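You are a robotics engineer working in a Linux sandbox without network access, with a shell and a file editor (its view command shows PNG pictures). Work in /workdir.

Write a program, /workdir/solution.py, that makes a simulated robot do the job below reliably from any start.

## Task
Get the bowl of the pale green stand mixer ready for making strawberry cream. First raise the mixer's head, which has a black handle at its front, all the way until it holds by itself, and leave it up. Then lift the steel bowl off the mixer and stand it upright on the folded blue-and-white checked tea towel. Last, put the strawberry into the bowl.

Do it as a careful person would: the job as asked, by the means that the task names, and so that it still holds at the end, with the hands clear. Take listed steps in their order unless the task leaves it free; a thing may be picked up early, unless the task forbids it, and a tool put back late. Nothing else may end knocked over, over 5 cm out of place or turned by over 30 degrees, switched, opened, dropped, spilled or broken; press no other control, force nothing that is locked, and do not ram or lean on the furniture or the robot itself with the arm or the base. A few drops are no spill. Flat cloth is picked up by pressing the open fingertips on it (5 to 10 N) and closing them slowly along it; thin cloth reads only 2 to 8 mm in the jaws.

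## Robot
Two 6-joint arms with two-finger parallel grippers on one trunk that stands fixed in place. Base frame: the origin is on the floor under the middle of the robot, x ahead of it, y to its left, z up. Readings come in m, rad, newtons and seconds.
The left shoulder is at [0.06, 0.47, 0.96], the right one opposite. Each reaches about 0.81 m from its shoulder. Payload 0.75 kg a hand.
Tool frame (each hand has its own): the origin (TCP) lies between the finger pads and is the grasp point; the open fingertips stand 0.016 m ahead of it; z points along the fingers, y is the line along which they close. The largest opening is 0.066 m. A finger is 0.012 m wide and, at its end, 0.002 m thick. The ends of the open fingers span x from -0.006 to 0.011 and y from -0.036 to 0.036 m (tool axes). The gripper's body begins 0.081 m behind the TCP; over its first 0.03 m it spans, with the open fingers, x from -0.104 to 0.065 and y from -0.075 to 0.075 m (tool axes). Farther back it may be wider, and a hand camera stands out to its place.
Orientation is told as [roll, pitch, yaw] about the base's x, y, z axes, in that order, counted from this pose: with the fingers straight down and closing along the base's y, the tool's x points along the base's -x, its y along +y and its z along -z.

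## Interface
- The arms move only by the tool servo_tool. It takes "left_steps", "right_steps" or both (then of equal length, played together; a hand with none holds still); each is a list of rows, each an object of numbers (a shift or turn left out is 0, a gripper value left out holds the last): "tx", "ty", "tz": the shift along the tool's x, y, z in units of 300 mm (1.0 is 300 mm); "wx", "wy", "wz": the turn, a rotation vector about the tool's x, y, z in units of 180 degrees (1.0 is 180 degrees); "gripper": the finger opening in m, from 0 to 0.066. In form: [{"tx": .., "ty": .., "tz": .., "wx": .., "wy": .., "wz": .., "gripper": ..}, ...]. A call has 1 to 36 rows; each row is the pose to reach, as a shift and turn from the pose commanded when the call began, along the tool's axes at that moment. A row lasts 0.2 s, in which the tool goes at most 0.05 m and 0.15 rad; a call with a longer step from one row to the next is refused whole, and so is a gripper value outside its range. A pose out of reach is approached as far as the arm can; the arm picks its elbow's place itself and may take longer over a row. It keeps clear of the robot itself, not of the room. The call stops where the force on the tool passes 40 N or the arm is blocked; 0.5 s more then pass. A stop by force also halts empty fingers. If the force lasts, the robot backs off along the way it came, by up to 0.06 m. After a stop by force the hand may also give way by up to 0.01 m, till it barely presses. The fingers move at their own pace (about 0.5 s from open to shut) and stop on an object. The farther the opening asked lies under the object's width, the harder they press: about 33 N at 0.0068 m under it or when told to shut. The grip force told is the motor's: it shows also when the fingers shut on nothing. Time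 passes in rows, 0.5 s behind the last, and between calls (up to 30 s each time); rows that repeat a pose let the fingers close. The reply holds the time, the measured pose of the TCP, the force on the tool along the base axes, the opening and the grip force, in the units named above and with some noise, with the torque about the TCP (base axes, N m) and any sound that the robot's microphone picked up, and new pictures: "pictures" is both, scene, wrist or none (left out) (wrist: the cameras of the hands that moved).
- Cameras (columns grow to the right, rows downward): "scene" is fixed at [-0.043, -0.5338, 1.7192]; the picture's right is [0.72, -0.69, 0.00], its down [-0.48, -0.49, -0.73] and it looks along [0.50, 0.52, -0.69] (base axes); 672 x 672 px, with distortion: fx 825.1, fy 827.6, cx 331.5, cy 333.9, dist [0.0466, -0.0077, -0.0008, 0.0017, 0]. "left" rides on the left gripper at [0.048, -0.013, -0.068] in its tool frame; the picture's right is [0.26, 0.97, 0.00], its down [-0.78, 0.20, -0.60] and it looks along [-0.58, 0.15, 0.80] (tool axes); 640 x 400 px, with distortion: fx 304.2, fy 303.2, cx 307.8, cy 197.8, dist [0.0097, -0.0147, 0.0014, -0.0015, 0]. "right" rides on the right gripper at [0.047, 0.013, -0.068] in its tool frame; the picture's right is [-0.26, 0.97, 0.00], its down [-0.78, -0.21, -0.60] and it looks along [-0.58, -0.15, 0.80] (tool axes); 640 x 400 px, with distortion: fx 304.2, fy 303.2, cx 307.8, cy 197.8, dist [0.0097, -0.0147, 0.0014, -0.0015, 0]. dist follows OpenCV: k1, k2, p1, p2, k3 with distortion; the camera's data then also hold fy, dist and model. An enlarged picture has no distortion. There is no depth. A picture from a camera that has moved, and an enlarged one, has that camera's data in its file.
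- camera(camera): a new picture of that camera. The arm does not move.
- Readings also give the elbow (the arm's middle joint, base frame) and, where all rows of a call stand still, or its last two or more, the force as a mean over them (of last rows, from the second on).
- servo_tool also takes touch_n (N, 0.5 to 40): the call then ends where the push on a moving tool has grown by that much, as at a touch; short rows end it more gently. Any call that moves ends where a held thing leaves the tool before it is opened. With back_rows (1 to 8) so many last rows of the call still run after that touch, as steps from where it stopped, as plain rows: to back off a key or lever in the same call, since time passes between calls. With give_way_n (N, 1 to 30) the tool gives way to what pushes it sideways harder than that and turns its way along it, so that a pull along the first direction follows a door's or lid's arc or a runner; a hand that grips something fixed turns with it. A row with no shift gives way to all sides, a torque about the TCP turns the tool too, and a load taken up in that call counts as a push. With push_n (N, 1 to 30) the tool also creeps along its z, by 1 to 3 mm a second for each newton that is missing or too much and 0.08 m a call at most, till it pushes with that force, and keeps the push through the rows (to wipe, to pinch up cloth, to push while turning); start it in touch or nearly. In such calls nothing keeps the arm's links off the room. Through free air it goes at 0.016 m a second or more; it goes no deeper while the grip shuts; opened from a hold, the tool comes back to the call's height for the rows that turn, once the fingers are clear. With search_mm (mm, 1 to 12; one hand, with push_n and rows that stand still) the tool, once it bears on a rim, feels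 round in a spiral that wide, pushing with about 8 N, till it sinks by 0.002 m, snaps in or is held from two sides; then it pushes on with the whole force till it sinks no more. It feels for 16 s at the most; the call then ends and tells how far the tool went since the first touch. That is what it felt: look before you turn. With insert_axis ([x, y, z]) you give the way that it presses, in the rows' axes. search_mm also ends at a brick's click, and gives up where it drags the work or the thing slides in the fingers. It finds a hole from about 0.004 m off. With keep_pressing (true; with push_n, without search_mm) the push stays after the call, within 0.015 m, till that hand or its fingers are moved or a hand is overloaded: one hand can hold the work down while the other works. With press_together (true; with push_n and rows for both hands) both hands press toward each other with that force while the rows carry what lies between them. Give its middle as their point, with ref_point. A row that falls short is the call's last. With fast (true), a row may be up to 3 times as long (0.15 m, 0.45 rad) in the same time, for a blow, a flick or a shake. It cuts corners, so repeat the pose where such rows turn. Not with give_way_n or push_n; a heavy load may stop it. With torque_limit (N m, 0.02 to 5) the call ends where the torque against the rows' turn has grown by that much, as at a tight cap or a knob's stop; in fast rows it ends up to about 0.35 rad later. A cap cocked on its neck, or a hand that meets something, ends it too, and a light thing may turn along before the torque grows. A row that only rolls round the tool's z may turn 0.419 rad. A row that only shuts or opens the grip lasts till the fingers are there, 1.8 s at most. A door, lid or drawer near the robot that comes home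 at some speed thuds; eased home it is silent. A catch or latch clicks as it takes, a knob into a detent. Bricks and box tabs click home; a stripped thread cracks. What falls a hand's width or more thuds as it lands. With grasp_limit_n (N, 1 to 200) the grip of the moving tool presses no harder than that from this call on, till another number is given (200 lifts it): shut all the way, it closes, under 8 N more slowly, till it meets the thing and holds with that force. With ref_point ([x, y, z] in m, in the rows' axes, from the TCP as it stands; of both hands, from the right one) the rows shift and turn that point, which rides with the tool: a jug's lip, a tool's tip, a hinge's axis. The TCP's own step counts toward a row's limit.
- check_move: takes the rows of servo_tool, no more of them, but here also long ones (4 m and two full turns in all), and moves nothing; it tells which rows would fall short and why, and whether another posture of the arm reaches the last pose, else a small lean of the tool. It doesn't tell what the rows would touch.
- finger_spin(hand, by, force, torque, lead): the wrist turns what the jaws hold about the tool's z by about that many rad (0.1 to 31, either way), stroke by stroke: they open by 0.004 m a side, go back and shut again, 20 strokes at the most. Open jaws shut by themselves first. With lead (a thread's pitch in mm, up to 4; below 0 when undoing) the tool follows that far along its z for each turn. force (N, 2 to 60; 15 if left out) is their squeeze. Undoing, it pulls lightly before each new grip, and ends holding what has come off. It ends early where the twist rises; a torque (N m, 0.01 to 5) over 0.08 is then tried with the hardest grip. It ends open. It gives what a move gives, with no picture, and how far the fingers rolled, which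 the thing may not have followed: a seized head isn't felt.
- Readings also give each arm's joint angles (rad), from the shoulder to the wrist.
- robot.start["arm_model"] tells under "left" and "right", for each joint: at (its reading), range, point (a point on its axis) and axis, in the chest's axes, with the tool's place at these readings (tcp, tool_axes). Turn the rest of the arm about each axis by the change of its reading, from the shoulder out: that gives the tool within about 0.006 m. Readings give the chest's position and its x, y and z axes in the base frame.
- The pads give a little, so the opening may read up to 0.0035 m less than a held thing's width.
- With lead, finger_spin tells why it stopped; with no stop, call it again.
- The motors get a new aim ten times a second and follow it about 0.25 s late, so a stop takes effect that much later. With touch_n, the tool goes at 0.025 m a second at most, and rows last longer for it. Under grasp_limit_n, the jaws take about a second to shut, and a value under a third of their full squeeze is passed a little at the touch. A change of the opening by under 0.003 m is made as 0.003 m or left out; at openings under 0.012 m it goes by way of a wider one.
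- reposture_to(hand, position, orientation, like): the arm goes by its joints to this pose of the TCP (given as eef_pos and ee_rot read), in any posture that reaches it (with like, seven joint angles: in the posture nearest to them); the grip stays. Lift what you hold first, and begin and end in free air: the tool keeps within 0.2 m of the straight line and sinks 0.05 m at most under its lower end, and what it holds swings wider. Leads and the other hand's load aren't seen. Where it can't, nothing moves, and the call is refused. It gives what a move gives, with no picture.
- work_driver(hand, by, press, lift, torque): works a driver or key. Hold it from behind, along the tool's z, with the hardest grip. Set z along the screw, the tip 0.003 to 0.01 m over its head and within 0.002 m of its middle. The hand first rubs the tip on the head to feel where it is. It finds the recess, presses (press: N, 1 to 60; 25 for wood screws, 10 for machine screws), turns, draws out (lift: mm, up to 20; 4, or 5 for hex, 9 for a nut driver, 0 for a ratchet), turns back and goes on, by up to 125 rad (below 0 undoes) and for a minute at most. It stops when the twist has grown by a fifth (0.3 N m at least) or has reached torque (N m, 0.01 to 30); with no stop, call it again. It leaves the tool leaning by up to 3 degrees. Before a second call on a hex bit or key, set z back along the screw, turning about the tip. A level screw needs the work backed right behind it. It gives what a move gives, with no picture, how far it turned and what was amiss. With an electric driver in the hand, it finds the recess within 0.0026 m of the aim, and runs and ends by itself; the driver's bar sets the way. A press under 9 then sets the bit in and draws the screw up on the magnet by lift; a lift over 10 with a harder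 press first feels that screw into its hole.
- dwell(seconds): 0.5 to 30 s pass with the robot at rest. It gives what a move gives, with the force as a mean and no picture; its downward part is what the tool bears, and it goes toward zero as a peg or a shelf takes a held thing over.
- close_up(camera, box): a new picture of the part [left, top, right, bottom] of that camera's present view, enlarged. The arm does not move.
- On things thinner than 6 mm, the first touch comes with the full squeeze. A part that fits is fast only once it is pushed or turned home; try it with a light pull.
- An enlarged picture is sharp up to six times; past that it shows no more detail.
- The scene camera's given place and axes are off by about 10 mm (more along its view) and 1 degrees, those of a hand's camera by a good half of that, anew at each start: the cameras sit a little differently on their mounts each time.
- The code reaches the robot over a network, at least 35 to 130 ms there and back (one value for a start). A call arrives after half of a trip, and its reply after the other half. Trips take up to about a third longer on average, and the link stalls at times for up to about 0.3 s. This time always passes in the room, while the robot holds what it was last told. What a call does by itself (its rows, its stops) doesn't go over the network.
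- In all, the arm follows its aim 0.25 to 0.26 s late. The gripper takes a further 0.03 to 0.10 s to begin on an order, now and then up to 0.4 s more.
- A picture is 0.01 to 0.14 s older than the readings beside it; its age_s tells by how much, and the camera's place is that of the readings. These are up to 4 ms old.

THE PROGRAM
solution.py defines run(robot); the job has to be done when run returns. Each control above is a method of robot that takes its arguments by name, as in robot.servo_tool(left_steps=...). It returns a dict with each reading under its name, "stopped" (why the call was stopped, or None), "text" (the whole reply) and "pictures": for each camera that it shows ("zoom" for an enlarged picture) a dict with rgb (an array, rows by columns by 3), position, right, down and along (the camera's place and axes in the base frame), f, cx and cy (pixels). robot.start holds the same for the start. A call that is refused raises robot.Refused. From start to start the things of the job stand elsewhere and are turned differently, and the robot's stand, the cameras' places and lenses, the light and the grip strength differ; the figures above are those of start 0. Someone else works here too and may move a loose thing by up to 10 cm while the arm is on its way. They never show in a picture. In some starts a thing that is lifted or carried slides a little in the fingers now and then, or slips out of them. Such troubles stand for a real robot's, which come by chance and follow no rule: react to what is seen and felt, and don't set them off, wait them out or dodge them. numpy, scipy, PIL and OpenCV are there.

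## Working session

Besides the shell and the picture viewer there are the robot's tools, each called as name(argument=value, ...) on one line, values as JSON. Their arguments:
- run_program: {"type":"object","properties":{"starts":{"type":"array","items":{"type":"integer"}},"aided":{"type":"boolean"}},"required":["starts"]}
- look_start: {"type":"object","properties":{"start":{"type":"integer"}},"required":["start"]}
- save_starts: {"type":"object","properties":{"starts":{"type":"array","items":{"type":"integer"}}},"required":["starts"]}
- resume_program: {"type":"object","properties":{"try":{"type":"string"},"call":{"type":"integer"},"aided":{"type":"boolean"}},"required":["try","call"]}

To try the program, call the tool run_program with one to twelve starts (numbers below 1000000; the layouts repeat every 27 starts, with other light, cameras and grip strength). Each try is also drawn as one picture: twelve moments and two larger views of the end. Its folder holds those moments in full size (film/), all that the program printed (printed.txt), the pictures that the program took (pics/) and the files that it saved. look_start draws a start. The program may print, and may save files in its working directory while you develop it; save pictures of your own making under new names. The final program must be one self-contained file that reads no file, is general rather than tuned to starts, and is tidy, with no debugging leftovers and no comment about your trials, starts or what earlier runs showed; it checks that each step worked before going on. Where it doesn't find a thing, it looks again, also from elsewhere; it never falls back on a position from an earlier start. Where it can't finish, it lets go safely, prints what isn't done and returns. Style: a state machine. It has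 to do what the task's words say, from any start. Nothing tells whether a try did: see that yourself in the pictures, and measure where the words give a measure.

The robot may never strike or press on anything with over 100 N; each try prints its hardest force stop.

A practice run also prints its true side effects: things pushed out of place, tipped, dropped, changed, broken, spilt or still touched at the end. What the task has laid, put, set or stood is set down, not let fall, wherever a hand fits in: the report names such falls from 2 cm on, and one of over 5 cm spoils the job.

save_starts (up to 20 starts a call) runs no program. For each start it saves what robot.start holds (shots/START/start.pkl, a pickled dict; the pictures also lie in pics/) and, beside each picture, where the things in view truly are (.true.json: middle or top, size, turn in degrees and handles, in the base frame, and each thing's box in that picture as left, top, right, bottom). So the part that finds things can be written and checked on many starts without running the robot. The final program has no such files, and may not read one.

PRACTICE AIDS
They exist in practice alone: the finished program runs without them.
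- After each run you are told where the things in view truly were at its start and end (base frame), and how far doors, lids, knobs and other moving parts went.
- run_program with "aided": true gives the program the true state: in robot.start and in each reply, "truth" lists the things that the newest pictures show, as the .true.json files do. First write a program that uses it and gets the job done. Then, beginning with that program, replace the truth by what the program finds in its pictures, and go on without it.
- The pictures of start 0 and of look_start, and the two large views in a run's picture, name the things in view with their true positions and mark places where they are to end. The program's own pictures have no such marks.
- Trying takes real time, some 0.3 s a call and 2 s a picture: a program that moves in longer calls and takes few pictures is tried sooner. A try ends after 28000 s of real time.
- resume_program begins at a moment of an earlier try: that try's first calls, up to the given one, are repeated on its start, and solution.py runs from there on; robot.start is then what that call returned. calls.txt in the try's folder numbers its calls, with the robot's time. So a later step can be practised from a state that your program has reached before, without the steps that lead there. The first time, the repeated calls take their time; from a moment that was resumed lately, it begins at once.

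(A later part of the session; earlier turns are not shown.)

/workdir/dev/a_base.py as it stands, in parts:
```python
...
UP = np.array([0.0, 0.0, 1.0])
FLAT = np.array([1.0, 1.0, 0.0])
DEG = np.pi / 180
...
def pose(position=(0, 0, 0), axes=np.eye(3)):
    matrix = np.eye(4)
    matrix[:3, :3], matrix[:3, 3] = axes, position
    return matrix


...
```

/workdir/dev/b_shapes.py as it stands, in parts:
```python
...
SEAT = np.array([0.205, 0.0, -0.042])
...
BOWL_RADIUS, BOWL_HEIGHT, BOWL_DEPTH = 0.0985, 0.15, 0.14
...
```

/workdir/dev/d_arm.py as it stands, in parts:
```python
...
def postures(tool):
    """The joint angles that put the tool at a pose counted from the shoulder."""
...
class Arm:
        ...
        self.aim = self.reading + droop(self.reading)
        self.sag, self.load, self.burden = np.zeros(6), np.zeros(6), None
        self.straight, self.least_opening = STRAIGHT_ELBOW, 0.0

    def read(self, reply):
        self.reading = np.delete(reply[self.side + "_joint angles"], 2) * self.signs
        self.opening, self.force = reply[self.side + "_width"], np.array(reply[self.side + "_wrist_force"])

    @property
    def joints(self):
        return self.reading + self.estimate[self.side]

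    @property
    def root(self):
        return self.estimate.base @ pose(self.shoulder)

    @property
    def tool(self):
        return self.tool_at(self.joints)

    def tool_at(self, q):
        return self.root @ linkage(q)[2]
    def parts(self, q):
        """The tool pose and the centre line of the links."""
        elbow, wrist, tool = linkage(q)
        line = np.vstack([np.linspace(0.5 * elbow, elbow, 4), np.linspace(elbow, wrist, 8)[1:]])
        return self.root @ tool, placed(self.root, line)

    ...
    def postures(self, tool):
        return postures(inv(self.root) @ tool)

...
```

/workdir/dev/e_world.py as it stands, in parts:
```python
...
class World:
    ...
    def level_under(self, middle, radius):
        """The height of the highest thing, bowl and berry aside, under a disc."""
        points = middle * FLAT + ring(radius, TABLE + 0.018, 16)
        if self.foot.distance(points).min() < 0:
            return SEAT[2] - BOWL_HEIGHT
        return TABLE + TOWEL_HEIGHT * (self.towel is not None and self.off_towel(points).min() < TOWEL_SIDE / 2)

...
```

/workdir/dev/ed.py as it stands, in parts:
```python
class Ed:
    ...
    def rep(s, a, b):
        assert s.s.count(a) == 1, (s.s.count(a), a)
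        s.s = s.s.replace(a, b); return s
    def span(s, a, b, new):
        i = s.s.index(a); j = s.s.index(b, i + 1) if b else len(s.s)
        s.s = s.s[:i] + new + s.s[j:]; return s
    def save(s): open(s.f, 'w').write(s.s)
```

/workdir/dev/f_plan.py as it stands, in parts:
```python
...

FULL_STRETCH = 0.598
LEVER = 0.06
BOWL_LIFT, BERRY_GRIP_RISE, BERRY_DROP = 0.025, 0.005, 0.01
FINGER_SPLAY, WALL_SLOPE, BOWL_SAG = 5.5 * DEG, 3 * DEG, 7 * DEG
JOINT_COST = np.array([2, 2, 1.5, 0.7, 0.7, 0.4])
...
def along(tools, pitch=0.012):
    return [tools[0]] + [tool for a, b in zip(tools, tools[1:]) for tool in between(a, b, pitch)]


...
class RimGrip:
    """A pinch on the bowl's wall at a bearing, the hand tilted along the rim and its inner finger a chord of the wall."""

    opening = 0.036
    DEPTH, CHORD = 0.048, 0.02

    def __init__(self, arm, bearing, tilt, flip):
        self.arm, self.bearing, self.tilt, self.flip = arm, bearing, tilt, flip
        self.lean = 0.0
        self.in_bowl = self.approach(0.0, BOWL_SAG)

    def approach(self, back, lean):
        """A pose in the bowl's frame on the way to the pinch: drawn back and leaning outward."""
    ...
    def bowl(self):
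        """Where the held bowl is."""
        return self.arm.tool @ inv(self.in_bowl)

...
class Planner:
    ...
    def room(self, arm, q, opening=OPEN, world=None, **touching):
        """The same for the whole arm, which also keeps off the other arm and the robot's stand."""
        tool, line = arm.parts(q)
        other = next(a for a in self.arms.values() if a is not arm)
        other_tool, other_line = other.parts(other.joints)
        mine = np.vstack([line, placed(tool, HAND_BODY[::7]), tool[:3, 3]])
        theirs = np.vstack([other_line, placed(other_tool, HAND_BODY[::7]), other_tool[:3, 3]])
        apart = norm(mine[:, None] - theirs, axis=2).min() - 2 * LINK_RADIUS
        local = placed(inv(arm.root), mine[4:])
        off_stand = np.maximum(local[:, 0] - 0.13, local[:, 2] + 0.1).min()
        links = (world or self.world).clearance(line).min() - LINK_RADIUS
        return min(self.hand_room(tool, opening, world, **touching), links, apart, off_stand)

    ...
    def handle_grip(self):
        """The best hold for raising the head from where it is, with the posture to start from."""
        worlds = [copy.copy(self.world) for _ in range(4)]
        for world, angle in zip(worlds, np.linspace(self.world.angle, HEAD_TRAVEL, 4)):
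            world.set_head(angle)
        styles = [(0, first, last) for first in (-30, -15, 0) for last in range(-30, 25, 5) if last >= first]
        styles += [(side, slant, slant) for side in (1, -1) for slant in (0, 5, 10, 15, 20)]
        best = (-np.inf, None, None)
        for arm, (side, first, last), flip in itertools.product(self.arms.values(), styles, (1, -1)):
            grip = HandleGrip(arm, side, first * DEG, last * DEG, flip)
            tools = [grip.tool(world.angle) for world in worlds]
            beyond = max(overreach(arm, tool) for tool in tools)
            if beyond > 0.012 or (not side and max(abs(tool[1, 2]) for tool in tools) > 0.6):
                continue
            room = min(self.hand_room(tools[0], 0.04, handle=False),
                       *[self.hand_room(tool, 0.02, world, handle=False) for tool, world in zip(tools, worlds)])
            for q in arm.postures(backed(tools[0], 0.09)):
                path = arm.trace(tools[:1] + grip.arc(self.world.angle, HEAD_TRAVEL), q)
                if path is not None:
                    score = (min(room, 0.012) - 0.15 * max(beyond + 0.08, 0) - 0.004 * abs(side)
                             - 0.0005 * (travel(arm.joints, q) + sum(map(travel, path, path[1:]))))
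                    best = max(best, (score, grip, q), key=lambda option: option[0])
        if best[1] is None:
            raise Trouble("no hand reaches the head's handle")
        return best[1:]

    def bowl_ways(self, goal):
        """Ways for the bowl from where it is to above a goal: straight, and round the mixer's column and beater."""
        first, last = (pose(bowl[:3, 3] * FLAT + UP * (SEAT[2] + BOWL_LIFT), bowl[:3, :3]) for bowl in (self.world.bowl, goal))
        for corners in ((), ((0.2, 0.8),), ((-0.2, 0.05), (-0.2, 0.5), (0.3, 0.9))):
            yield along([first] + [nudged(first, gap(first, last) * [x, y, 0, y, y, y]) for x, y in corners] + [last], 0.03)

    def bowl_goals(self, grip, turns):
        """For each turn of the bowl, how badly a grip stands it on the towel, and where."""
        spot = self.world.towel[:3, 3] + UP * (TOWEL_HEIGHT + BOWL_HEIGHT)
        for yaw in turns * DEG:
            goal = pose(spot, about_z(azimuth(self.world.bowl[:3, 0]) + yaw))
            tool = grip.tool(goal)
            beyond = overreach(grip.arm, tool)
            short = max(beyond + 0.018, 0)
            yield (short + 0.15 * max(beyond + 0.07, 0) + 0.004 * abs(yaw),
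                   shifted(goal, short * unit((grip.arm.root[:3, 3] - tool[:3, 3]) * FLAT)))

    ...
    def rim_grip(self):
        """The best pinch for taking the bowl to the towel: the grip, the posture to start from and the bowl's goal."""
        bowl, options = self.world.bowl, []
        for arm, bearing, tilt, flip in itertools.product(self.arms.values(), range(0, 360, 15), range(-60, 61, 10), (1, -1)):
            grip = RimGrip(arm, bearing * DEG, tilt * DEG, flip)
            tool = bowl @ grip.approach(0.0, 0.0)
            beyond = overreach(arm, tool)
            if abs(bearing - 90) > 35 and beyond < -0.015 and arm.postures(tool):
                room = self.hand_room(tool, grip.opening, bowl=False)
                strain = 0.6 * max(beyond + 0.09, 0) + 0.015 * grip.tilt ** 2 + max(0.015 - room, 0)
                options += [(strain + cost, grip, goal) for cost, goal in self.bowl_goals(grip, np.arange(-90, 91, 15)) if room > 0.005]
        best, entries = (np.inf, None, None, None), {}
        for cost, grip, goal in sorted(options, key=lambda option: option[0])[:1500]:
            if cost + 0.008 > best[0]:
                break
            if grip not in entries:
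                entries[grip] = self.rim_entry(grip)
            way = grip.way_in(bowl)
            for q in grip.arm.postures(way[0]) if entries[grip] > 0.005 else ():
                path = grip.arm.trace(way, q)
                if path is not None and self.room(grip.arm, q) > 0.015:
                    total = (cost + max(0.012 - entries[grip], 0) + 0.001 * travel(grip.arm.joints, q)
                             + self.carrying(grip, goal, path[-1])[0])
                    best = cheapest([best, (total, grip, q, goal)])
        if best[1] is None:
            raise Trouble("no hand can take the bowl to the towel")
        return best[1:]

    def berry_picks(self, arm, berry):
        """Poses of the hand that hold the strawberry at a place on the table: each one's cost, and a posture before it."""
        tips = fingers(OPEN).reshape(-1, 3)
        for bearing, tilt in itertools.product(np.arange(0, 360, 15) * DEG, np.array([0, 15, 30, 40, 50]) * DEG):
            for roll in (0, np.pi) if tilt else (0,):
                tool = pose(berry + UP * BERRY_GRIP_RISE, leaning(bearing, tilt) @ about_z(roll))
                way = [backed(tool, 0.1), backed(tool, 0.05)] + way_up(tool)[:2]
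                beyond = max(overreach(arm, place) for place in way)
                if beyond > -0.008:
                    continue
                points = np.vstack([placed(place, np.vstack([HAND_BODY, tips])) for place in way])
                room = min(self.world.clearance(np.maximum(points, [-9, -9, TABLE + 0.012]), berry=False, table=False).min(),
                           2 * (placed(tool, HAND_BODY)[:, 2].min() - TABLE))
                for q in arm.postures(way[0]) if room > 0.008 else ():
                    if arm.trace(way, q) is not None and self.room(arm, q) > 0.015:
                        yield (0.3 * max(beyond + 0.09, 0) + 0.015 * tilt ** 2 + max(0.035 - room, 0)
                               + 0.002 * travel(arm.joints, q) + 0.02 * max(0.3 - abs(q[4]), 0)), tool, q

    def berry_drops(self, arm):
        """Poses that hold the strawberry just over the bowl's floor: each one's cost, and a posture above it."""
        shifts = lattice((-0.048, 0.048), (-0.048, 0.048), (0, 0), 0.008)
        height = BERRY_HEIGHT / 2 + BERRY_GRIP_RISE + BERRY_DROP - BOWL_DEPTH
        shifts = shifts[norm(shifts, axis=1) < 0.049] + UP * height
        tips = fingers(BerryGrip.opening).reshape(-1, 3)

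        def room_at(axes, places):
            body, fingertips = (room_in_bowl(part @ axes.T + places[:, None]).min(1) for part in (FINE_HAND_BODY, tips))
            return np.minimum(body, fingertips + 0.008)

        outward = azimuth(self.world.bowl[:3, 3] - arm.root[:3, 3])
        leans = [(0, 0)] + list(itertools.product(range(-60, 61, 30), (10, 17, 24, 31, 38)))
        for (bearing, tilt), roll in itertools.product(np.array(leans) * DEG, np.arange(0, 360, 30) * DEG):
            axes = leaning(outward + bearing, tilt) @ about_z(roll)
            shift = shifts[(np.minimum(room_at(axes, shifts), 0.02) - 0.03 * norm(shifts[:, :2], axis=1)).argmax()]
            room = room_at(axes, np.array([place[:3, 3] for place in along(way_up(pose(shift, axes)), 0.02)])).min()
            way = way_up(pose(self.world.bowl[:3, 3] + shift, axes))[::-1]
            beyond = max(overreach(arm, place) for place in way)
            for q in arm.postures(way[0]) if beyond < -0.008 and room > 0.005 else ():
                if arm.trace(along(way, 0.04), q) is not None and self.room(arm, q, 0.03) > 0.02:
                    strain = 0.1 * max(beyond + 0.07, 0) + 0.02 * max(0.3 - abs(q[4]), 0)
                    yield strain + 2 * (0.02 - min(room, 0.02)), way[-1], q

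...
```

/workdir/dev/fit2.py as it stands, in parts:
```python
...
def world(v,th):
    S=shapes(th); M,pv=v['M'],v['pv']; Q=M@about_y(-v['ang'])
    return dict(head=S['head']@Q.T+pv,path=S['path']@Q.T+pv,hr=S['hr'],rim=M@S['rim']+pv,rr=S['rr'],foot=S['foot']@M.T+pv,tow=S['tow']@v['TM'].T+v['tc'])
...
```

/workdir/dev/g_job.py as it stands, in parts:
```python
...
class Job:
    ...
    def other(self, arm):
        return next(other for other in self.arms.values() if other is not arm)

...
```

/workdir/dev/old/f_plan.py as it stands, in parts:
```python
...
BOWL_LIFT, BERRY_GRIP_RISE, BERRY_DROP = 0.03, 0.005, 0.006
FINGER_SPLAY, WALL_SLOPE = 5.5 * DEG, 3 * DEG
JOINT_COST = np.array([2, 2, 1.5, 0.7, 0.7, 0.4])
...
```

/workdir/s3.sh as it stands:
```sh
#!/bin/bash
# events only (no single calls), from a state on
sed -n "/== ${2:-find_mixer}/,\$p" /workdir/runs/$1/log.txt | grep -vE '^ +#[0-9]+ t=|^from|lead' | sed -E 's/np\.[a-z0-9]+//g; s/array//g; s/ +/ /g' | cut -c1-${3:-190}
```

```bash
cd /workdir/dev; cat c_view.py e_world.py
```

```text
# ---------------------------------------------------------------- pictures


def camera_pose(picture):
    return pose(picture["position"], np.column_stack([picture[k] for k in ("right", "down", "along")]))


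class View:
    """A picture seen from a camera pose, with the pixels marked that the robot's own parts hide."""

    def __init__(self, picture, camera, occluders=()):
        self.camera, self.eye = camera, camera[:3, 3]
        self.focal = np.array([picture["f"], picture.get("fy", picture["f"])])
        self.centre = np.array([picture["cx"], picture["cy"]])
        self.distortion = np.array(picture.get("dist", np.zeros(5)), float)
        r, g, b = cv2.split(cv2.GaussianBlur(np.asarray(picture["rgb"], np.float32), (0, 0), 0.7))
        self.maps = {"green": 8 * (g - 0.77 * r - 0.23 * b) / (g + 25), "dark": -np.sqrt(g) / 4,
                     "blue": 1.5 * np.log((b + 20) / (r + 20)), "red": np.log((r + 15) / (np.maximum(g, b) + 15))}
        self.gradients = {}
        self.hidden = np.zeros(g.shape, np.uint8)
        for points in occluders:
            points = points[(points - self.eye) @ camera[:3, 2] > 0.004]
            if len(points) > 2:
                cv2.fillConvexPoly(self.hidden, cv2.convexHull(self.project(points).astype(np.int32)), 1)
        self.hidden = cv2.dilate(self.hidden, np.ones((9, 9)))

    def seen_from(self, camera):
        other = copy.copy(self)
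        other.camera, other.eye = camera, camera[:3, 3]
        return other

    def moved(self, x, centre):
        """The same picture, its camera shifted by x[:3] and turned by x[3:] about a centre."""
        return self.seen_from(nudged(pose(centre), x) @ shifted(self.camera, -centre))

    def project(self, points):
        local = (np.asarray(points) - self.eye) @ self.camera[:3, :3]
        x, y = np.moveaxis(local[..., :2] / np.maximum(local[..., 2:], 1e-3), -1, 0)
        k1, k2, p1, p2 = self.distortion[:4]
        r = x * x + y * y
        bent = np.stack([x * (k1 * r + k2 * r * r) + 2 * p1 * x * y + p2 * (r + 2 * x * x),
                         y * (k1 * r + k2 * r * r) + 2 * p2 * x * y + p1 * (r + 2 * y * y)], -1)
        return (np.stack([x, y], -1) + bent * (r < 2.5)[..., None]) * self.focal + self.centre

    def rays(self, pixels):
        matrix = np.array([[self.focal[0], 0, self.centre[0]], [0, self.focal[1], self.centre[1]], [0, 0, 1]])
        flat = cv2.undistortPoints(np.asarray(pixels, float).reshape(-1, 1, 2), matrix, self.distortion)
        rays = np.insert(flat.reshape(-1, 2), 2, 1.0, axis=1) @ self.camera[:3, :3].T
        return rays / norm(rays, axis=1, keepdims=True)

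    def at_height(self, pixels, z):
        rays = self.rays(pixels)
        return self.eye + rays * ((z - self.eye[2]) / np.minimum(rays[:, 2], -1e-3))[:, None]

    def shows(self, points, border=0):
        """Whether each point falls inside the picture and beside the fingers, or within a border of it."""
        u, v = self.project(points).T
        height, width = self.hidden.shape
        inside = (np.minimum(u, v) > 3 - border) & (u < width - 4 + border) & (v < height - 4 + border)
        hidden = self.hidden[np.clip(v, 0, height - 1).astype(int), np.clip(u, 0, width - 1).astype(int)]
        return inside & ((points - self.eye) @ self.camera[:3, 2] > 0.015) & ((hidden == 0) | (border > 0))

    def normals(self, rows):
        """An outline's outward normals in the picture."""
        pixels = self.project(rows[:, 0])
        along, outward = (self.project(rows[:, 0] + 1e-4 * rows[:, k]) - pixels for k in (1, 2))
        normals = along[:, ::-1] * [1, -1]
        return normals * (np.where((outward * normals).sum(1) < 0, -1, 1) / (norm(normals, axis=1) + 1e-12))[:, None]

    def gradient(self, name, blur):
        """A map's blurred gradient, scaled so that an edge gives its contrast. Hidden pixels are left out."""
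        if (name, blur) not in self.gradients:
            seen = cv2.erode(1 - self.hidden, np.ones((3, 3))).astype(np.float32)
            self.gradients[name, blur] = [
                cv2.GaussianBlur(cv2.Sobel(self.maps[name], -1, dx, 1 - dx) * seen, (0, 0), blur) * blur * 0.31
                for dx in (1, 0)]
        return self.gradients[name, blur]

    def edge_score(self, cue, pixels, normals, blur):
        """How well an outline lies on edges, for many placings of it (pixels: points, 2, placings).

        The cue names the map that is higher inside the outline; "any" takes a step in either direction.
        """
        u, v = pixels[:, 0].astype(np.float32), pixels[:, 1].astype(np.float32)

        def step(name):
            gx, gy = (cv2.remap(g, u, v, cv2.INTER_LINEAR) for g in self.gradient(name, blur))
            return -gx * normals[:, :1] - gy * normals[:, 1:]

        contrast = np.hypot(step("dark"), step("blue")) if cue == "any" else np.maximum(step(cue), 0)
        hidden = cv2.remap(self.hidden, u, v, cv2.INTER_NEAREST, borderValue=1)
        return np.where(hidden, 0.3, firmness(0.6 * contrast)).sum(0)

    def edge_contrast(self, cue, pixels, normals, reach):
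        """Contrast of an edge on each normal, for offsets from -reach to reach in half pixels."""
        half = 3 if cue == "any" else 5
        offsets = np.arange(-2 * reach - half, 2 * reach + half + 1) / 2
        u, v = np.moveaxis(pixels[:, None] + normals[:, None] * offsets[:, None], -1, 0).astype(np.float32)
        kernel = np.r_[1:half + 1, 0, -half:0][None] / (half * (half + 1) / 2)

        def step(name):
            line = cv2.remap(self.maps[name], u, v, cv2.INTER_LINEAR, borderMode=cv2.BORDER_REPLICATE)
            return cv2.filter2D(line, -1, kernel)[:, half:-half]

        contrast = 2 * np.hypot(step("dark"), step("blue")) if cue == "any" else np.maximum(step(cue), 0)
        return contrast * (cv2.remap(self.hidden, u, v, cv2.INTER_NEAREST, borderValue=1)[:, half:-half] == 0)


def firmness(contrast):
    """How surely a step of that contrast is an edge, from 0 to 1."""
    return contrast * contrast / (contrast * contrast + 0.09)


class Fit:
    """Moves a view's camera so that known outlines fall on the picture's edges.

    outlines(view) gives {name: (cue, rows of point, direction, outward)}. The camera may move by
    spread @ z, z being about unit size, with turns taken about centre. Afterwards x is that move, view the
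    moved view and found[name] the number of outline points that lie on an edge, out of tried[name].
    """

    def __init__(self, view, outlines, spread, centre):
        self.start, self.outlines, self.spread, self.centre = view, outlines, spread, centre
        self.z = np.zeros(spread.shape[1])
        self.knowledge = np.zeros((len(self.z), len(self.z)))
        self.found, self.tried = {}, {}
        chance = np.random.default_rng(0)
        reach = 130
        while reach > 9:
            reach = 0.4 * self.search(reach, chance)
        for reach in (6, 4, 3, 3):
            self.refine(reach)
        self.x = spread @ self.z
        self.view = view.moved(self.x, centre)

    def linearise(self, border):
        """For each outline: its name, cue, pixels, their outward normals and how z shifts them."""
        view = self.start.moved(self.spread @ self.z, self.centre)
        others = [self.start.moved(self.spread @ (self.z + d), self.centre) for d in np.eye(len(self.z)) * 1e-3]
        parts = []
        for name, (cue, rows) in self.outlines(view).items():
            self.found[name] = self.tried[name] = 0
            rows = rows[view.shows(rows[:, 0], border)]
            if len(rows):
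                points = rows[:, 0]
                pixels = view.project(points)
                shifts = np.stack([(v.project(points) - pixels) * 1e3 for v in others], -1)
                parts.append((name, cue, pixels, view.normals(rows), shifts))
        return parts

    def search(self, reach, chance):
        """Coarse step: samples camera moves and narrows in on those that put most outline on edges."""
        parts = self.linearise(int(reach / 2))
        if not parts:
            return 0
        shifts = np.vstack([part[4] for part in parts])
        moment = np.einsum("nak,nal->kl", shifts, shifts) / len(shifts)
        reach = min(reach, 3 * np.sqrt(np.linalg.eigvalsh(moment)[-1]))
        blur = max(1.5, reach / 10)
        mean = np.zeros(len(self.z))
        cover = inv(0.5 * np.eye(len(mean)) + moment / (0.6 * reach) ** 2)
        for count in (2500, 800, 500, 500):
            steps = np.vstack([mean, chance.multivariate_normal(mean, cover, count)])
            score = sum(self.start.edge_score(cue, pixels[..., None] + shift @ steps.T, normals, blur)
                        for _, cue, pixels, normals, shift in parts)
            best = steps[np.argsort(0.004 * ((steps + self.z) ** 2).sum(1) - score / len(shifts))[:20]]
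            mean, cover = best[0], np.atleast_2d(np.cov(best.T)) + 0.05 * cover
        self.z = self.z + mean
        return reach

    def refine(self, reach):
        """Fine step: robust least squares on the nearest edges."""
        parts = self.linearise(0)
        if not parts:
            return
        names = np.concatenate([[part[0]] * len(part[2]) for part in parts])
        contrast = np.vstack([self.start.edge_contrast(cue, pixels, normals, reach)
                              for _, cue, pixels, normals, _ in parts])
        slope = np.vstack([np.einsum("na,nak->nk", normals, shifts) for *_, normals, shifts in parts])
        offsets = np.arange(-2 * reach, 2 * reach + 1) / 2
        peak = contrast.max(1)
        near = np.abs(offsets - offsets[(contrast * (1 - 0.04 * np.abs(offsets))).argmax(1)][:, None]) <= 2
        weight = near * np.maximum(contrast - 0.6 * peak[:, None], 0) + 1e-9
        miss, sure = weight @ offsets / weight.sum(1), firmness(peak)
        step = np.zeros(len(self.z))
        for _ in range(4):
            trust = 0.06 * sure * (sure > 0.3) / (1 + ((miss - slope @ step) / (reach / 3)) ** 2)
            self.knowledge = slope.T @ (slope * trust[:, None])
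            step = np.linalg.solve(self.knowledge + np.eye(len(step)), slope.T @ (trust * miss) - self.z)
        self.z = self.z + step
        on_edge = (sure > 0.4) & (np.abs(miss - slope @ step) < 1.8)
        for name in self.found:
            self.found[name], self.tried[name] = int(on_edge[names == name].sum()), int((names == name).sum())

    def carry(self, thing):
        """Where a thing is if it has moved, and not the camera."""
        return self.start.camera @ inv(self.view.camera) @ thing

    def holds(self, name, least, share=0.5):
        """Whether enough of an outline, or with None of all of them, lies on edges."""
        names = [n for n in self.found if name in (n, None)]
        return sum(self.found[n] for n in names) >= max(least, share * sum(self.tried[n] for n in names))


# ---------------------------------------------------------------- what is known


class Estimate:
    """A Kalman filter for the mixer's place and for how far the joint readings and the cameras are off."""

    JOINTS = [0.025] * 3 + [0.045] * 3
    HAND_CAMERA = [0.0055] * 3 + [0.007] * 3
    SPREADS = {"left": JOINTS, "right": JOINTS, "left camera": HAND_CAMERA, "right camera": HAND_CAMERA,
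               "scene camera": [0.009, 0.009, 0.012] + [0.012] * 3, "mixer": [0.02] * 3 + [0, 0, 0.07]}

    def __init__(self):
        self.slices = {name: slice(6 * k, 6 * k + 6) for k, name in enumerate(self.SPREADS)}
        self.x = np.zeros(6 * len(self.slices))
        self.cover = np.diag(np.ravel(list(self.SPREADS.values())) ** 2)
        self.guess_mixer(pose())

    def __getitem__(self, name):
        return self.x[self.slices[name]]

    def guess_mixer(self, mixer):
        self.mixer, self.base = mixer, inv(mixer)

    def loosen(self, name, share):
        part = self.slices[name]
        self.cover[part, part] += np.diag(np.multiply(self.SPREADS[name], share) ** 2)

    def with_error(self, name, camera):
        return camera @ nudged(pose(), self[name + " camera"])

    def varied(self, change):
        other = copy.copy(self)
        other.x = self.x + change
        other.base = inv(nudged(self.mixer, other["mixer"]))
        return other

    def fit(self, view, camera, outlines, noise):
        """Fits outlines to a view whose pose is camera(estimate); gives the fit and the estimate after it."""
        start = camera(self)
        slope = np.column_stack([gap(start, camera(self.varied(d))) for d in np.eye(len(self.x)) * 1e-4]) * 1e4
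        before = slope @ self.cover @ slope.T + np.diag(np.repeat(noise, 3) ** 2)
        spread = np.linalg.cholesky(before)
        fit = Fit(view.seen_from(start), outlines, spread, start[:3, 3])
        after = spread @ inv(fit.knowledge + np.eye(6)) @ spread.T
        gain = self.cover @ slope.T @ inv(before)
        result = self.varied(gain @ fit.x)
        result.cover = self.cover - gain @ (before - after) @ gain.T
        return fit, result

    def adopt(self, other):
        self.__dict__.update(other.__dict__)


class World:
    """Where the things are, in the mixer's frame."""

    def __init__(self):
        self.column, self.foot = Solid(COLUMN), Solid(FOOT)
        self.set_head(0.0)
        self.set_bowl(pose(SEAT))
        self.towel = self.berry = None

    def set_head(self, angle):
        self.angle, self.head_pose = angle, pose(axes=about_y(-angle))
        rod = np.vstack([HANDLE + d * HANDLE_RADIUS for d in np.vstack([np.eye(3), -np.eye(3)])])
        self.head, self.hub, self.beater, self.handle = (
            Solid(placed(self.head_pose, points)) for points in (HEAD, HUB, BEATER, rod))

    def set_bowl(self, rim):
        self.bowl, self.bowl_hull = rim, Solid(placed(rim, BOWL))

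    def with_bowl(self, rim):
        other = copy.copy(self)
        other.set_bowl(rim)
        return other

    def in_bowl(self, point):
        return norm(point[:2] - self.bowl[:2, 3]) < 0.75 * BOWL_RADIUS and point[2] > self.bowl[2, 3] - BOWL_DEPTH

    def level_under(self, middle, radius):
        """The height of the highest thing, bowl and berry aside, under a disc."""
        points = middle * FLAT + ring(radius, TABLE + 0.018, 16)
        if self.foot.distance(points).min() < 0:
            return SEAT[2] - BOWL_HEIGHT
        return TABLE + TOWEL_HEIGHT * (self.towel is not None and self.off_towel(points).min() < TOWEL_SIDE / 2)

    def off_towel(self, points):
        """How far each point lies from the towel's middle, along its sides."""
        return np.abs(placed(inv(self.towel), points)[..., :2]).max(-1)

    def in_sight(self, eye, points, but=None):
        solids = [s for s in (self.head, self.hub, self.column, self.foot, self.bowl_hull) if s is not but]
        return ~np.any([solid.hides(eye, points, -0.003) for solid in solids], 0)

    def outlines(self, *names):
        """A function that gives the named things' visible outlines for a view."""
        def for_view(view):
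            eye, result = view.eye, {}
            for name in names:
                if name == "head":
                    cue, rows = "green", self.head.outline(eye, 0.006)
                elif name == "handle":
                    cue, rows = "dark", tube_outline(placed(self.head_pose, HANDLE), HANDLE_RADIUS, eye, 0.005)
                elif name == "foot":
                    cue, rows = "blue", self.foot.outline(eye, 0.025)
                elif name == "towel":
                    cue, rows = "blue", Solid(placed(self.towel, TOWEL)).outline(eye, 0.008)
                else:
                    cue, rows = "any", circle_outline(self.bowl, BOWL_RADIUS)
                result[name] = cue, rows[self.in_sight(eye, rows[:, 0])]
            return result
        return for_view

    def clearance(self, points, bowl=True, handle=True, berry=True, foot=True, table=True):
        """How far each point is from the nearest thing, but for those named as False."""
        solids = [self.head, self.hub, self.beater, self.column] + [self.handle] * handle + [self.foot] * foot
        distances = [solid.distance(points) for solid in solids] + [points[:, 2] - TABLE] * table
        if bowl:
            local = placed(inv(self.bowl), points)
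            section = np.column_stack([norm(local[:, :2], axis=1), local[:, 2]])[:, None] - BOWL_WALL[:-1]
            pieces = np.diff(BOWL_WALL, axis=0)
            share = np.clip((section * pieces).sum(2) / (pieces * pieces).sum(1), 0, 1)
            distances.append(norm(section - share[..., None] * pieces, axis=2).min(1))
            distances.append(norm(points[:, None] - placed(self.bowl, BOWL_HANDLE), axis=2).min(1) - 0.006)
        if berry and self.berry is not None:
            distances.append(norm(points - self.berry, axis=1) - BERRY_RADIUS)
        return np.min(distances, 0)


# ---------------------------------------------------------------- finding things


def blobs(mask, least):
    """The pixels of each patch of a mask that has at least that many, the largest first."""
    count, labels, stats, _ = cv2.connectedComponentsWithStats(mask.astype(np.uint8))
    order = [k for k in 1 + np.argsort(-stats[1:, 4]) if stats[k, 4] >= least]
    return [np.argwhere(labels == k)[:, ::-1] for k in order[:8]]


def mixer_guesses(view, world):
    """Likely poses of the shut mixer, in the frame of the view's camera."""
    green = cv2.GaussianBlur(view.maps["green"], (0, 0), 2)
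    level = (np.median(green) + 2 * np.percentile(green, 98.5)) / 3
    hinge_height = USUAL_TABLE_HEIGHT - TABLE
    outlines = world.outlines("head", "handle", "rim", "foot")
    shifts = lattice((-0.15, 0.15), (-0.08, 0.08), (0, 0), 0.01)
    guesses = []
    for pixels in blobs(green > level, 1200)[:2]:
        middle = view.at_height([pixels.mean(0)], hinge_height + 0.07)[0] * FLAT + UP * hinge_height
        blur = round(0.006 * view.focal[0] / norm(middle - view.eye)) + 1
        for yaw in np.arange(0, 360, 10) * DEG:
            mixer = pose(middle - 0.12 * heading(yaw), about_z(yaw))
            local = view.seen_from(inv(mixer) @ view.camera)
            score = np.zeros(len(shifts))
            for cue, rows in outlines(local).values():
                if len(rows):
                    spots = local.project(rows[:, :1] + shifts).swapaxes(1, 2)
                    score += local.edge_score(cue, spots, local.normals(rows), blur) - 0.3 * len(rows)
            guesses.append((score.max(), mixer @ pose(shifts[score.argmax()])))
    guesses = [mixer for _, mixer in sorted(guesses, key=lambda guess: -guess[0])]
    return guesses[:4] + [mixer for mixer in guesses[4:] if mixer[:3, 0] @ guesses[0][:3, 0] < 0][:2]


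def find_towel(view, world):
    """The towel's pose, or None. A square is matched to the checks in a plan view of the table."""
    cell, span = 0.004, 0.8
    grid = lattice((-span, span), (-span, span), (TABLE + 0.012, TABLE + 0.012), cell + 1e-9)
    side = round(np.sqrt(len(grid)))
    u, v = view.project(grid).astype(np.float32).T.reshape(2, side, side)
    blue, dark = (cv2.remap(view.maps[name], u, v, cv2.INTER_LINEAR) for name in ("blue", "dark"))
    seen = view.shows(grid, 1)
    seen[seen] = world.in_sight(view.eye, grid[seen])
    seen, uncovered = seen.reshape(side, side), view.shows(grid).reshape(side, side)
    texture = cv2.blur(np.abs(blue - cv2.blur(blue, (7, 7))), (5, 5))
    checks = seen & (cv2.dilate(blue * seen, np.ones((5, 5))) > 0.25) & (texture > 0.1) & (cv2.blur(dark, (5, 5)) < -1.9)
    votes = np.where(checks, 1, -1.0 * (seen & uncovered)).astype(np.float32)
    area = (TOWEL_SIDE / cell) ** 2
    best = (0.25 * area, None)
    offsets = lattice((-0.12, 0.12), (-0.12, 0.12), (0, 0), cell + 1e-9)
    for yaw in np.arange(0, 90, 7.5) * DEG:
        square = np.abs(offsets @ about_z(yaw)).max(1) < TOWEL_SIDE / 2
        score = cv2.filter2D(votes, -1, square.reshape(round(np.sqrt(len(square))), -1).astype(np.float32))
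        if score.max() > best[0]:
            best = (score.max(), pose(grid[score.argmax()] * FLAT + UP * TABLE, about_z(yaw)))
    if best[1] is None:
        return None
    if world.towel is not None:
        if votes.ravel()[world.off_towel(grid) < TOWEL_SIDE / 2].sum() > best[0] - 0.12 * area:
            return world.towel
    trial = copy.copy(world)
    trial.towel = best[1]
    spread = np.diag([0.008, 0.008, 0, 0, 0, 0.08])[:, [0, 1, 5]]
    fit = Fit(view, trial.outlines("towel"), spread, trial.towel[:3, 3])
    if fit.holds("towel", 20, 0.4):
        return fit.carry(trial.towel)
    return trial.towel if best[0] > 0.7 * area else None


def find_head(view, world):
    """The head's angle, or None."""
    options = []
    for angle in np.arange(0, 55, 10) * DEG:
        trial = copy.copy(world)
        trial.set_head(angle)
        fit = Fit(view, trial.outlines("head", "handle"), np.diag([0.002, 0.002, 0.002, 0.01, 0.06, 0.01]), np.zeros(3))
        if fit.holds("head", 25, 0.5):
            options.append((fit.found["head"] / (fit.tried["head"] + 20), angle + fit.x[4]))
    return max(options)[1] if options else None


def fit_bowl(view, world, guess, spreads, pivot):
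    """The bowl's pose near a guess, off by about these shifts and turns about a pivot; or None."""
    fit = Fit(view, world.with_bowl(guess).outlines("rim"), np.diag(spreads), pivot)
    return fit.carry(guess) if fit.holds("rim", 28, 0.7) else None


def find_bowl(view, world):
    """The pose of the bowl, standing about where it was last known or on the towel; or None."""
    for place, spread in itertools.product((world.bowl, world.towel), (0.012, 0.04)):
        foot = place[:3, 3] * FLAT + UP * world.level_under(place[:3, 3], 0.03)
        guess = pose(foot + UP * BOWL_HEIGHT, about_z(azimuth(world.bowl[:3, 0])))
        bowl = fit_bowl(view, world, guess, [spread, spread, spread / 6, 2 * spread, 2 * spread, 0.001], foot)
        if bowl is not None:
            return bowl
    return None


def find_bowl_and_towel(view, world):
    """The bowl's pose and that of the towel, which lies as before unless it is seen elsewhere; or None."""
    bowl = find_bowl(view, world)
    if bowl is None:
        return None
    towel = find_towel(view, world.with_bowl(bowl))
    return bowl, world.towel if towel is None else towel


def berry_sightings(view):
    """For each round red patch: the ray to its middle and its distance, were it the strawberry."""
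    sightings = []
    for pixels in blobs(view.maps["red"] > 0.75, 30):
        rays = view.rays(cv2.convexHull(pixels.astype(np.int32))[:, 0])
        ray = unit(rays.mean(0))
        across = tool_axes(ray, view.camera[:3, 0])
        flat = (rays @ across)[:, :2].astype(np.float32) * 1000
        (x, y), radius = cv2.minEnclosingCircle(flat)
        area = cv2.contourArea(flat)
        if area > 1.3 * radius ** 2:
            sightings.append((unit(across @ [x, y, 1000]), 1000 * BERRY_RADIUS / np.sqrt(area / np.pi)))
    return sightings


def find_berry(view, world):
    """The middle of the strawberry, lying in the bowl or on whatever else is there; or None."""
    for ray, distance in berry_sightings(view):
        def at_level(level):
            return view.eye + ray * (level + 0.5 * BERRY_HEIGHT - view.eye[2]) / min(ray[2], -1e-3)

        at_rim, on_floor = (at_level(world.bowl[2, 3] - depth) for depth in (0.5 * BERRY_HEIGHT, BOWL_DEPTH))
        if norm(at_rim[:2] - world.bowl[:2, 3]) < BOWL_RADIUS:
            if world.in_bowl(on_floor):
                return on_floor
            continue
        for level in (TABLE, TABLE + TOWEL_HEIGHT, SEAT[2] - BOWL_HEIGHT):
            berry = at_level(level)
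            if abs(world.level_under(berry, 0.0) - level) < 0.001 and 0.75 < distance / norm(berry - view.eye) < 1.4:
                return berry
    return None
```

```bash
cd /workdir/dev; cat z_dev.py; cat ../s4.sh; cat util.py
```

```text
# ================= dev only
import pickle, base64, time as _time, traceback
np.set_printoptions(suppress=True, linewidth=220)
RESUME = None
import builtins
def print(*a):
    with open('log.txt', 'a') as f: builtins.print(*a, file=f)
class Spy:
    def __init__(s, robot): s.r = robot; s.start = robot.start; s.Refused = robot.Refused; s.n = 0; s.truth = {}; s.note(robot.start); s.job = None
    def note(s, r):
        for t in r.get('truth') or []: s.truth[t['name']] = t
    def __getattr__(s, name):
        def call(**kw):
            r = getattr(s.r, name)(**kw); s.n += 1; s.note(r); s.last = r
            if name == 'reposture_to': print('* skip_to', r['stopped'])
            if name == 'servo_tool':
                k = 'left' if 'left_steps' in kw else 'right'
                ex = [l.replace('the force on the tool passed its limit at 40 N (the readings are from after the stop)', 'FORCE').replace('; the commanded pose is now the measured one', '').replace(' (left hand)', '').replace(' (right hand)', '')[:150] for l in r['text'].split('\n') if l and not l.startswith(('t:', 'left_', 'right_', 'chest', 'right joints', 'left joints', 'stops so'))]
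                s.line = f"   #{s.n} t={r['t']:.0f} {k[0]} rows={len(kw[k+'_steps'])} F={r[k+'_wrist_force']} w={r[k+'_width']} g={r[k+'_grasp_force']}" + (f' {ex}' if ex else '')
            return r
        return call
_command = Arm.command
def command(self, rows, **o):
    try: r = _command(self, rows, **o)
    except Trouble: print(getattr(self.robot, 'line', '')); raise
    print(self.robot.line, 'p', (self.tool[:3, 3]*1e3).round().astype(int), 'q', self.joints.round(2)); return r
def torques(arm, r):
    q = arm.reading; T = linkage(q)[2]
    J = np.column_stack([gap(T, linkage(q + d)[2]) for d in np.eye(6)*1e-5])*1e5
    return -J.T @ np.r_[r[arm.side + '_wrist_force'], r[arm.side + '_moment']]
_follow = Arm.follow
VERBOSE = False
def follow(self, aims, pace):
    ok = _follow(self, aims, pace)
    if VERBOSE: print('      lead', ((self.aim - self.reading)*1e3).round().astype(int))
    return ok
Arm.follow = follow
Arm.command = command
LAST = [None]; STOP_AT = None
_efit = Estimate.fit
def efit(s, *a):
    r = _efit(s, *a); LAST[0] = r[0]; return r
Estimate.fit = efit
def traced(name, fmt):
    f = globals()[name]
    def g(*a):
        r = f(*a); print('*', name, None if r is None else fmt(r)); return r
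    globals()[name] = g
mm = lambda v: (np.asarray(v)*1e3).round().astype(int)
traced('find_head', lambda a: round(a/DEG, 1)); traced('find_towel', lambda t: (mm(t[:2, 3]), round(azimuth(t[:3, 0])/DEG))); traced('find_berry', mm)
traced('fit_bowl', lambda b: f'mid {mm(placed(b, [0, 0, -.075]))} foot {mm(placed(b, [0, 0, -.15]))} tilt {np.arccos(min(b[2, 2], 1))/DEG:.1f}')
_rg = Planner.rim_grip
def rg(s):
    g, q, goal = _rg(s); print('* rim_grip', g.arm.side, round(g.bearing/DEG), round(g.tilt/DEG), g.flip, round(g.lean/DEG), mm(goal[:3, 3]), round(azimuth(goal[:3, 0])/DEG)); return g, q, goal
Planner.rim_grip = rg
_bg = Planner.berry_grip
def bg(s):
    g, q = _bg(s); print('* berry_grip', g.arm.side, 'tilt', round(np.arccos(-g.axes[2, 2])/DEG), 'goal', mm(g.goal[:3, 3]), round(np.arccos(-g.goal[2, 2])/DEG), q.round(1), g.above.round(1)); return g, q
Planner.berry_grip = bg
_sh = World.set_head
class DevJob(Job):
    def push_handle(s, *a):
        Job.push_handle(s, *a); print('from', round(s.world.angle/DEG, 1))
    def true_mixer(s):
        T = s.robot.truth
        if 'stand mixer head' not in T: return None
        H = T['stand mixer head']; return pose(H['pivot'], about_z(azimuth(np.cross(UP, H['axis']))))
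    def draw(s, picture, view, outl, tag=''):
        im = (255*(picture['rgb'][..., ::-1]/255.)**.75).astype(np.uint8).copy()
        im[view.hidden > 0] = im[view.hidden > 0]*0.85+[30, 0, 0]
        for name, (cue, rows) in outl.items():
            if len(rows):
                for p in view.project(rows[view.shows(rows[:, 0]), 0]): cv2.circle(im, tuple((p*8).astype(int)), 9, {'green': (0, 0, 255), 'dark': (0, 255, 255), 'any': (0, 255, 0), 'blue': (255, 0, 255)}[cue], -1, cv2.LINE_AA, 3)
        cv2.putText(im, f'{s.robot.n} {tag}', (4, 16), 0, 0.6, (0, 255, 255), 2); cv2.imwrite(f'fit_{s.robot.n:03d}.jpg', im)
    def picture(s, name):
        s.pic = Job.picture(s, name); return s.pic
    def look(s, name, things=LANDMARKS):
        before = {k: a.tool for k, a in s.arms.items()}
        view, ok = Job.look(s, name, things); f = LAST[0]; M = s.true_mixer()
        d = gap(before[name], s.arms[name].tool) if name != 'scene' else f.x
        print(f'  look#{s.robot.n}', name, ok, ' '.join(f'{k}:{f.found[k]}/{f.tried[k]}' for k in f.found), 'shift', (d[:3]*1e3).round(1), np.degrees(d[3:]).round(1), '|z|', norm(f.z).round(1), '' if M is None else 'mixer err '+str((gap(M, inv(s.estimate.base))*1e3).round()[[0, 1, 2, 5]]))
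        s.draw(s.pic, f.view, f.outlines(f.view), name); return view, ok
    def true(s):
        T, M = s.robot.truth, s.true_mixer()
        if M is None: return ''
        out = f"head {T['stand mixer head']['now']}"
        if 'mixer bowl' in T:
            b = T['mixer bowl']; yaw = b['yaw']*DEG - azimuth(M[:3, 0]); c = placed(inv(M), b['centre']) - 0.0185*heading(yaw)
            out += f" bowl {(c*1e3).round().astype(int)} tilt {b['tilt']} yaw {(yaw/DEG - 90 + 180) % 360 - 180:.0f} foot {b['foot_top_z'][0]}"
        for k in ('folded tea towel', 'hulled strawberry'):
            if k in T: out += f" {k.split()[-1]} {(placed(inv(M), T[k]['centre'])*1e3).round().astype(int)}"
        return out
    def move_bowl(s, way, tolerance):
        Job.move_bowl(s, way, tolerance); print('* moved', s.true(), 'nominal', (s.hold.bowl()[:3, 3]*1e3).round(), 'load', (s.hold.arm.load*1e3).round())
    def let_go(s):
        print('* let go', s.true()); Job.let_go(s)
    def dump(s, name):
        D = dict(est={k: getattr(s.estimate, k) for k in ('x', 'cover', 'mixer', 'base')}, world=(s.world.angle, s.world.bowl, s.world.towel, s.world.berry), truth=s.robot.truth, n=s.robot.n,
                 arms={k: {n: v for n, v in a.__dict__.items() if n not in ('robot', 'estimate')} for k, a in s.arms.items()},
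                 job={k: v for k, v in s.__dict__.items() if isinstance(v, (int, float, str, bool, list, dict, set, np.ndarray)) and k not in ('arms', 'pic')})
        if isinstance(getattr(s, 'hold', None), (RimGrip, HandleGrip, BerryGrip)): D['hold'] = (type(s.hold).__name__, s.hold.arm.side, {k: v for k, v in s.hold.__dict__.items() if k != 'arm'})
        pickle.dump(D, open(f'state_{s.robot.n:03d}_{name}.pkl', 'wb'))
    def perform(s, state):
        T = s.robot.truth
        print(f'== {state.__name__} call {s.robot.n} cpu {_time.process_time():.0f}', s.true()); s.dump(state.__name__)
        if state.__name__ == STOP_AT: return None
        return state()
def restore(spy):
    D = pickle.loads(base64.b64decode(RESUME)); s = object.__new__(DevJob); s.robot = spy; s.estimate = Estimate(); s.estimate.__dict__.update(D['est']); s.world = World(); s.__dict__.update(D['job'])
    s.world.set_head(D['world'][0]); s.world.set_bowl(D['world'][1]); s.world.towel, s.world.berry = D['world'][2:]; s.arms = {}; spy.truth = {**D['truth'], **spy.truth}; spy.n = D['n']
    for k, v in D['arms'].items(): a = s.arms[k] = object.__new__(Arm); a.__dict__.update(v); a.robot, a.estimate = spy, s.estimate
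    s.hold = None
    if 'done' not in D['job']: s.done = set(STEPS) - set(s.undone); s.tries = dict(head=1, bowl=0, berry=0)
    if 'hold' in D: s.hold = object.__new__(globals()[D['hold'][0]]); s.hold.__dict__.update(D['hold'][2]); s.hold.arm = s.arms[D['hold'][1]]
    for a in s.arms.values():
        if not hasattr(a, 'straight'): a.straight = STRAIGHT_ELBOW; a.sag = a.sag - droop(a.reading)
        a.__dict__.setdefault('burden', None); a.signs = np.array([-1, 1, 1, -1, 1, -1]) if a.side == 'left' else np.ones(6); a.__dict__.setdefault('least_opening', 0.0); a.__dict__.setdefault('oriented', a.side == D.get('hold', (0, 0))[1])
    [a.read(spy.start) for a in s.arms.values()]; s.planner = Planner(s.world, s.arms); return s
def run(robot):
    spy = Spy(robot); job = restore(spy) if RESUME else DevJob(spy)
    if RESUME: job.find_mixer = getattr(job, FIRST)
    try: job.run()
    except Exception: print(traceback.format_exc())
    job.dump('end')
#!/bin/bash
# compact events
/workdir/s3.sh $1 ${2:-find_mixer} 400 | sed -E 's/head [0-9.-]+ bowl/bowl/; s/ towel \[ ?86 -220 -224\]//; s/ mixer err.*//; s/strawberry \[/berry [/; s/ cpu [0-9]+//' | cut -c1-${3:-150}
import json,pickle,glob,sys,time
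for f in ('a_base.py','b_shapes.py','c_view.py','d_arm.py','e_world.py','f_plan.py','g_job.py'): exec(compile(open('/workdir/dev/'+f).read(),f,'exec'))
np.set_printoptions(suppress=True,linewidth=200)
def pic(png):
    d=json.load(open(png[:-3]+'json')); d['rgb']=cv2.imread(png)[...,::-1].copy(); return d
def truth_of(s):
    T={x['name']:x for x in json.load(open(f'/workdir/shots/{s if s<40 else s%27}/pics/000_scene.true.json'))['things']}
    return T,pose(T['stand mixer head']['pivot'],about_z(np.radians(T['mixer bowl']['yaw']-90)))
def overlay(d,view,outl,extra=None):
    im=(255*(d['rgb'][...,::-1]/255.)**.75).astype(np.uint8).copy()
    im[view.hidden>0]=im[view.hidden>0]*0.7+[60,0,0]
    for name,(cue,rows) in outl.items():
        if len(rows):
            for p in view.project(rows[view.shows(rows[:,0]),0]): cv2.circle(im,tuple((p*8).astype(int)),9,{'green':(0,0,255),'dark':(0,255,255),'any':(0,255,0),'blue':(255,0,255),'red':(255,255,0)}[cue],-1,cv2.LINE_AA,3)
    if extra: cv2.putText(im,extra,(4,16),0,0.5,(0,255,255))
    return im
def sheet(ims,cols,w,out='/tmp/a.png'):
    ims=[cv2.resize(i,(w,int(i.shape[0]*w/i.shape[1])),interpolation=cv2.INTER_AREA) for i in ims]; h=max(i.shape[0] for i in ims)
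    M=np.zeros((h*((len(ims)+cols-1)//cols),w*cols,3),np.uint8)
    for k,i in enumerate(ims): M[h*(k//cols):h*(k//cols)+i.shape[0],w*(k%cols):w*(k%cols+1)]=i
    cv2.imwrite(out,M)
class Fake:
    class Refused(Exception): pass
    def __init__(s,n): s.start=pickle.load(open(f'/workdir/shots/{n}/start.pkl','rb'))
def load(run, state):
    D = pickle.load(open(sorted(glob.glob(f'/workdir/runs/{run}/state_*{state}.pkl'))[-1], 'rb')); s = object.__new__(Job); s.estimate = Estimate(); s.estimate.__dict__.update(D['est']); s.world = World(); s.__dict__.update(D['job'])
    s.world.set_head(D['world'][0]); s.world.set_bowl(D['world'][1]); s.world.towel, s.world.berry = D['world'][2:]; s.arms = {}; s.truth = D['truth']
    for k, v in D['arms'].items(): a = s.arms[k] = object.__new__(Arm); a.__dict__.update(v); a.estimate = s.estimate; a.straight = STRAIGHT_ELBOW
    if 'hold' in D: s.hold = object.__new__(globals()[D['hold'][0]]); s.hold.__dict__.update(D['hold'][2]); s.hold.arm = s.arms[D['hold'][1]]
    s.planner = Planner(s.world, s.arms); return s
```

```bash
cd /workdir/dev; cat ed.py; cat > /tmp/e.py <<'EOF'
import sys; sys.path.insert(0,'/workdir/dev')
from ed import Ed
e=Ed('f_plan.py')
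e.rep('FULL_STRETCH = 0.598','FULL_STRETCH = 0.595')
e.rep('FINGER_SPLAY, WALL_SLOPE, BOWL_SAG = 5.5 * DEG, 3 * DEG, 7 * DEG','FINGER_SPLAY, WALL_SLOPE = 5.5 * DEG, 3 * DEG')
e.rep('DEPTH, CHORD = 0.048, 0.02','DEPTH, CHORD = 0.048, 0.009')
e.rep('self.in_bowl = self.approach(0.0, BOWL_SAG)','self.in_bowl = self.approach(0.0, 0.27 * abs(tilt) - 4 * DEG)')
e.rep('''        """The same for the whole arm, which also keeps off the other arm and the robot's stand."""''','''        """The same for the whole arm, which also keeps off the parked other arm and the robot's stand."""''')
e.rep('other.parts(other.joints)','other.parts(other.parked)')
e.rep('if beyond > 0.012 or','if beyond > 0.015 or')
e.rep('short = max(beyond + 0.018, 0)','short = max(beyond + 0.015, 0)')
e.rep('beyond < -0.015 and arm.postures(tool)','beyond < -0.012 and arm.postures(tool)')
e.rep('if beyond > -0.008:','if beyond > -0.005:')
e.rep('if beyond < -0.008 and room','if beyond < -0.005 and room')
e.span('''        first, last = (pose(bowl[:3, 3] * FLAT + UP * (SEAT[2]''','''        for corners in''','''        ends = (self.world.bowl, goal)
        level = max(self.world.level_under(bowl[:3, 3], 0.075) for bowl in along(ends, 0.03))
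        first, last = (pose(bowl[:3, 3] * FLAT + UP * (level + BOWL_HEIGHT + BOWL_LIFT), bowl[:3, :3]) for bowl in ends)
''')
e.save()
e=Ed('d_arm.py')
e.rep('''    @property
    def root(self):''','''    @property
    def parked(self):
        return self.rest + self.estimate[self.side]

    @property
    def root(self):''')
e.save()
EOF
python /tmp/e.py; grep -n "def bowl_ways" -A9 f_plan.py
```

```text
class Ed:
    def __init__(s, f): s.f = f; s.s = open(f).read()
    def rep(s, a, b):
        assert s.s.count(a) == 1, (s.s.count(a), a)
        s.s = s.s.replace(a, b); return s
    def span(s, a, b, new):
        i = s.s.index(a); j = s.s.index(b, i + 1) if b else len(s.s)
        s.s = s.s[:i] + new + s.s[j:]; return s
    def save(s): open(s.f, 'w').write(s.s)
247:    def bowl_ways(self, goal):
248-        """Ways for the bowl from where it is to above a goal: straight, and round the mixer's column and beater."""
249-        ends = (self.world.bowl, goal)
250-        level = max(self.world.level_under(bowl[:3, 3], 0.075) for bowl in along(ends, 0.03))
251-        first, last = (pose(bowl[:3, 3] * FLAT + UP * (level + BOWL_HEIGHT + BOWL_LIFT), bowl[:3, :3]) for bowl in ends)
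252-        for corners in ((), ((0.2, 0.8),), ((-0.2, 0.05), (-0.2, 0.5), (0.3, 0.9))):
253-            yield along([first] + [nudged(first, gap(first, last) * [x, y, 0, y, y, y]) for x, y in corners] + [last], 0.03)
254-
255-    def bowl_goals(self, grip, turns):
256-        """For each turn of the bowl, how badly a grip stands it on the towel, and where."""
```

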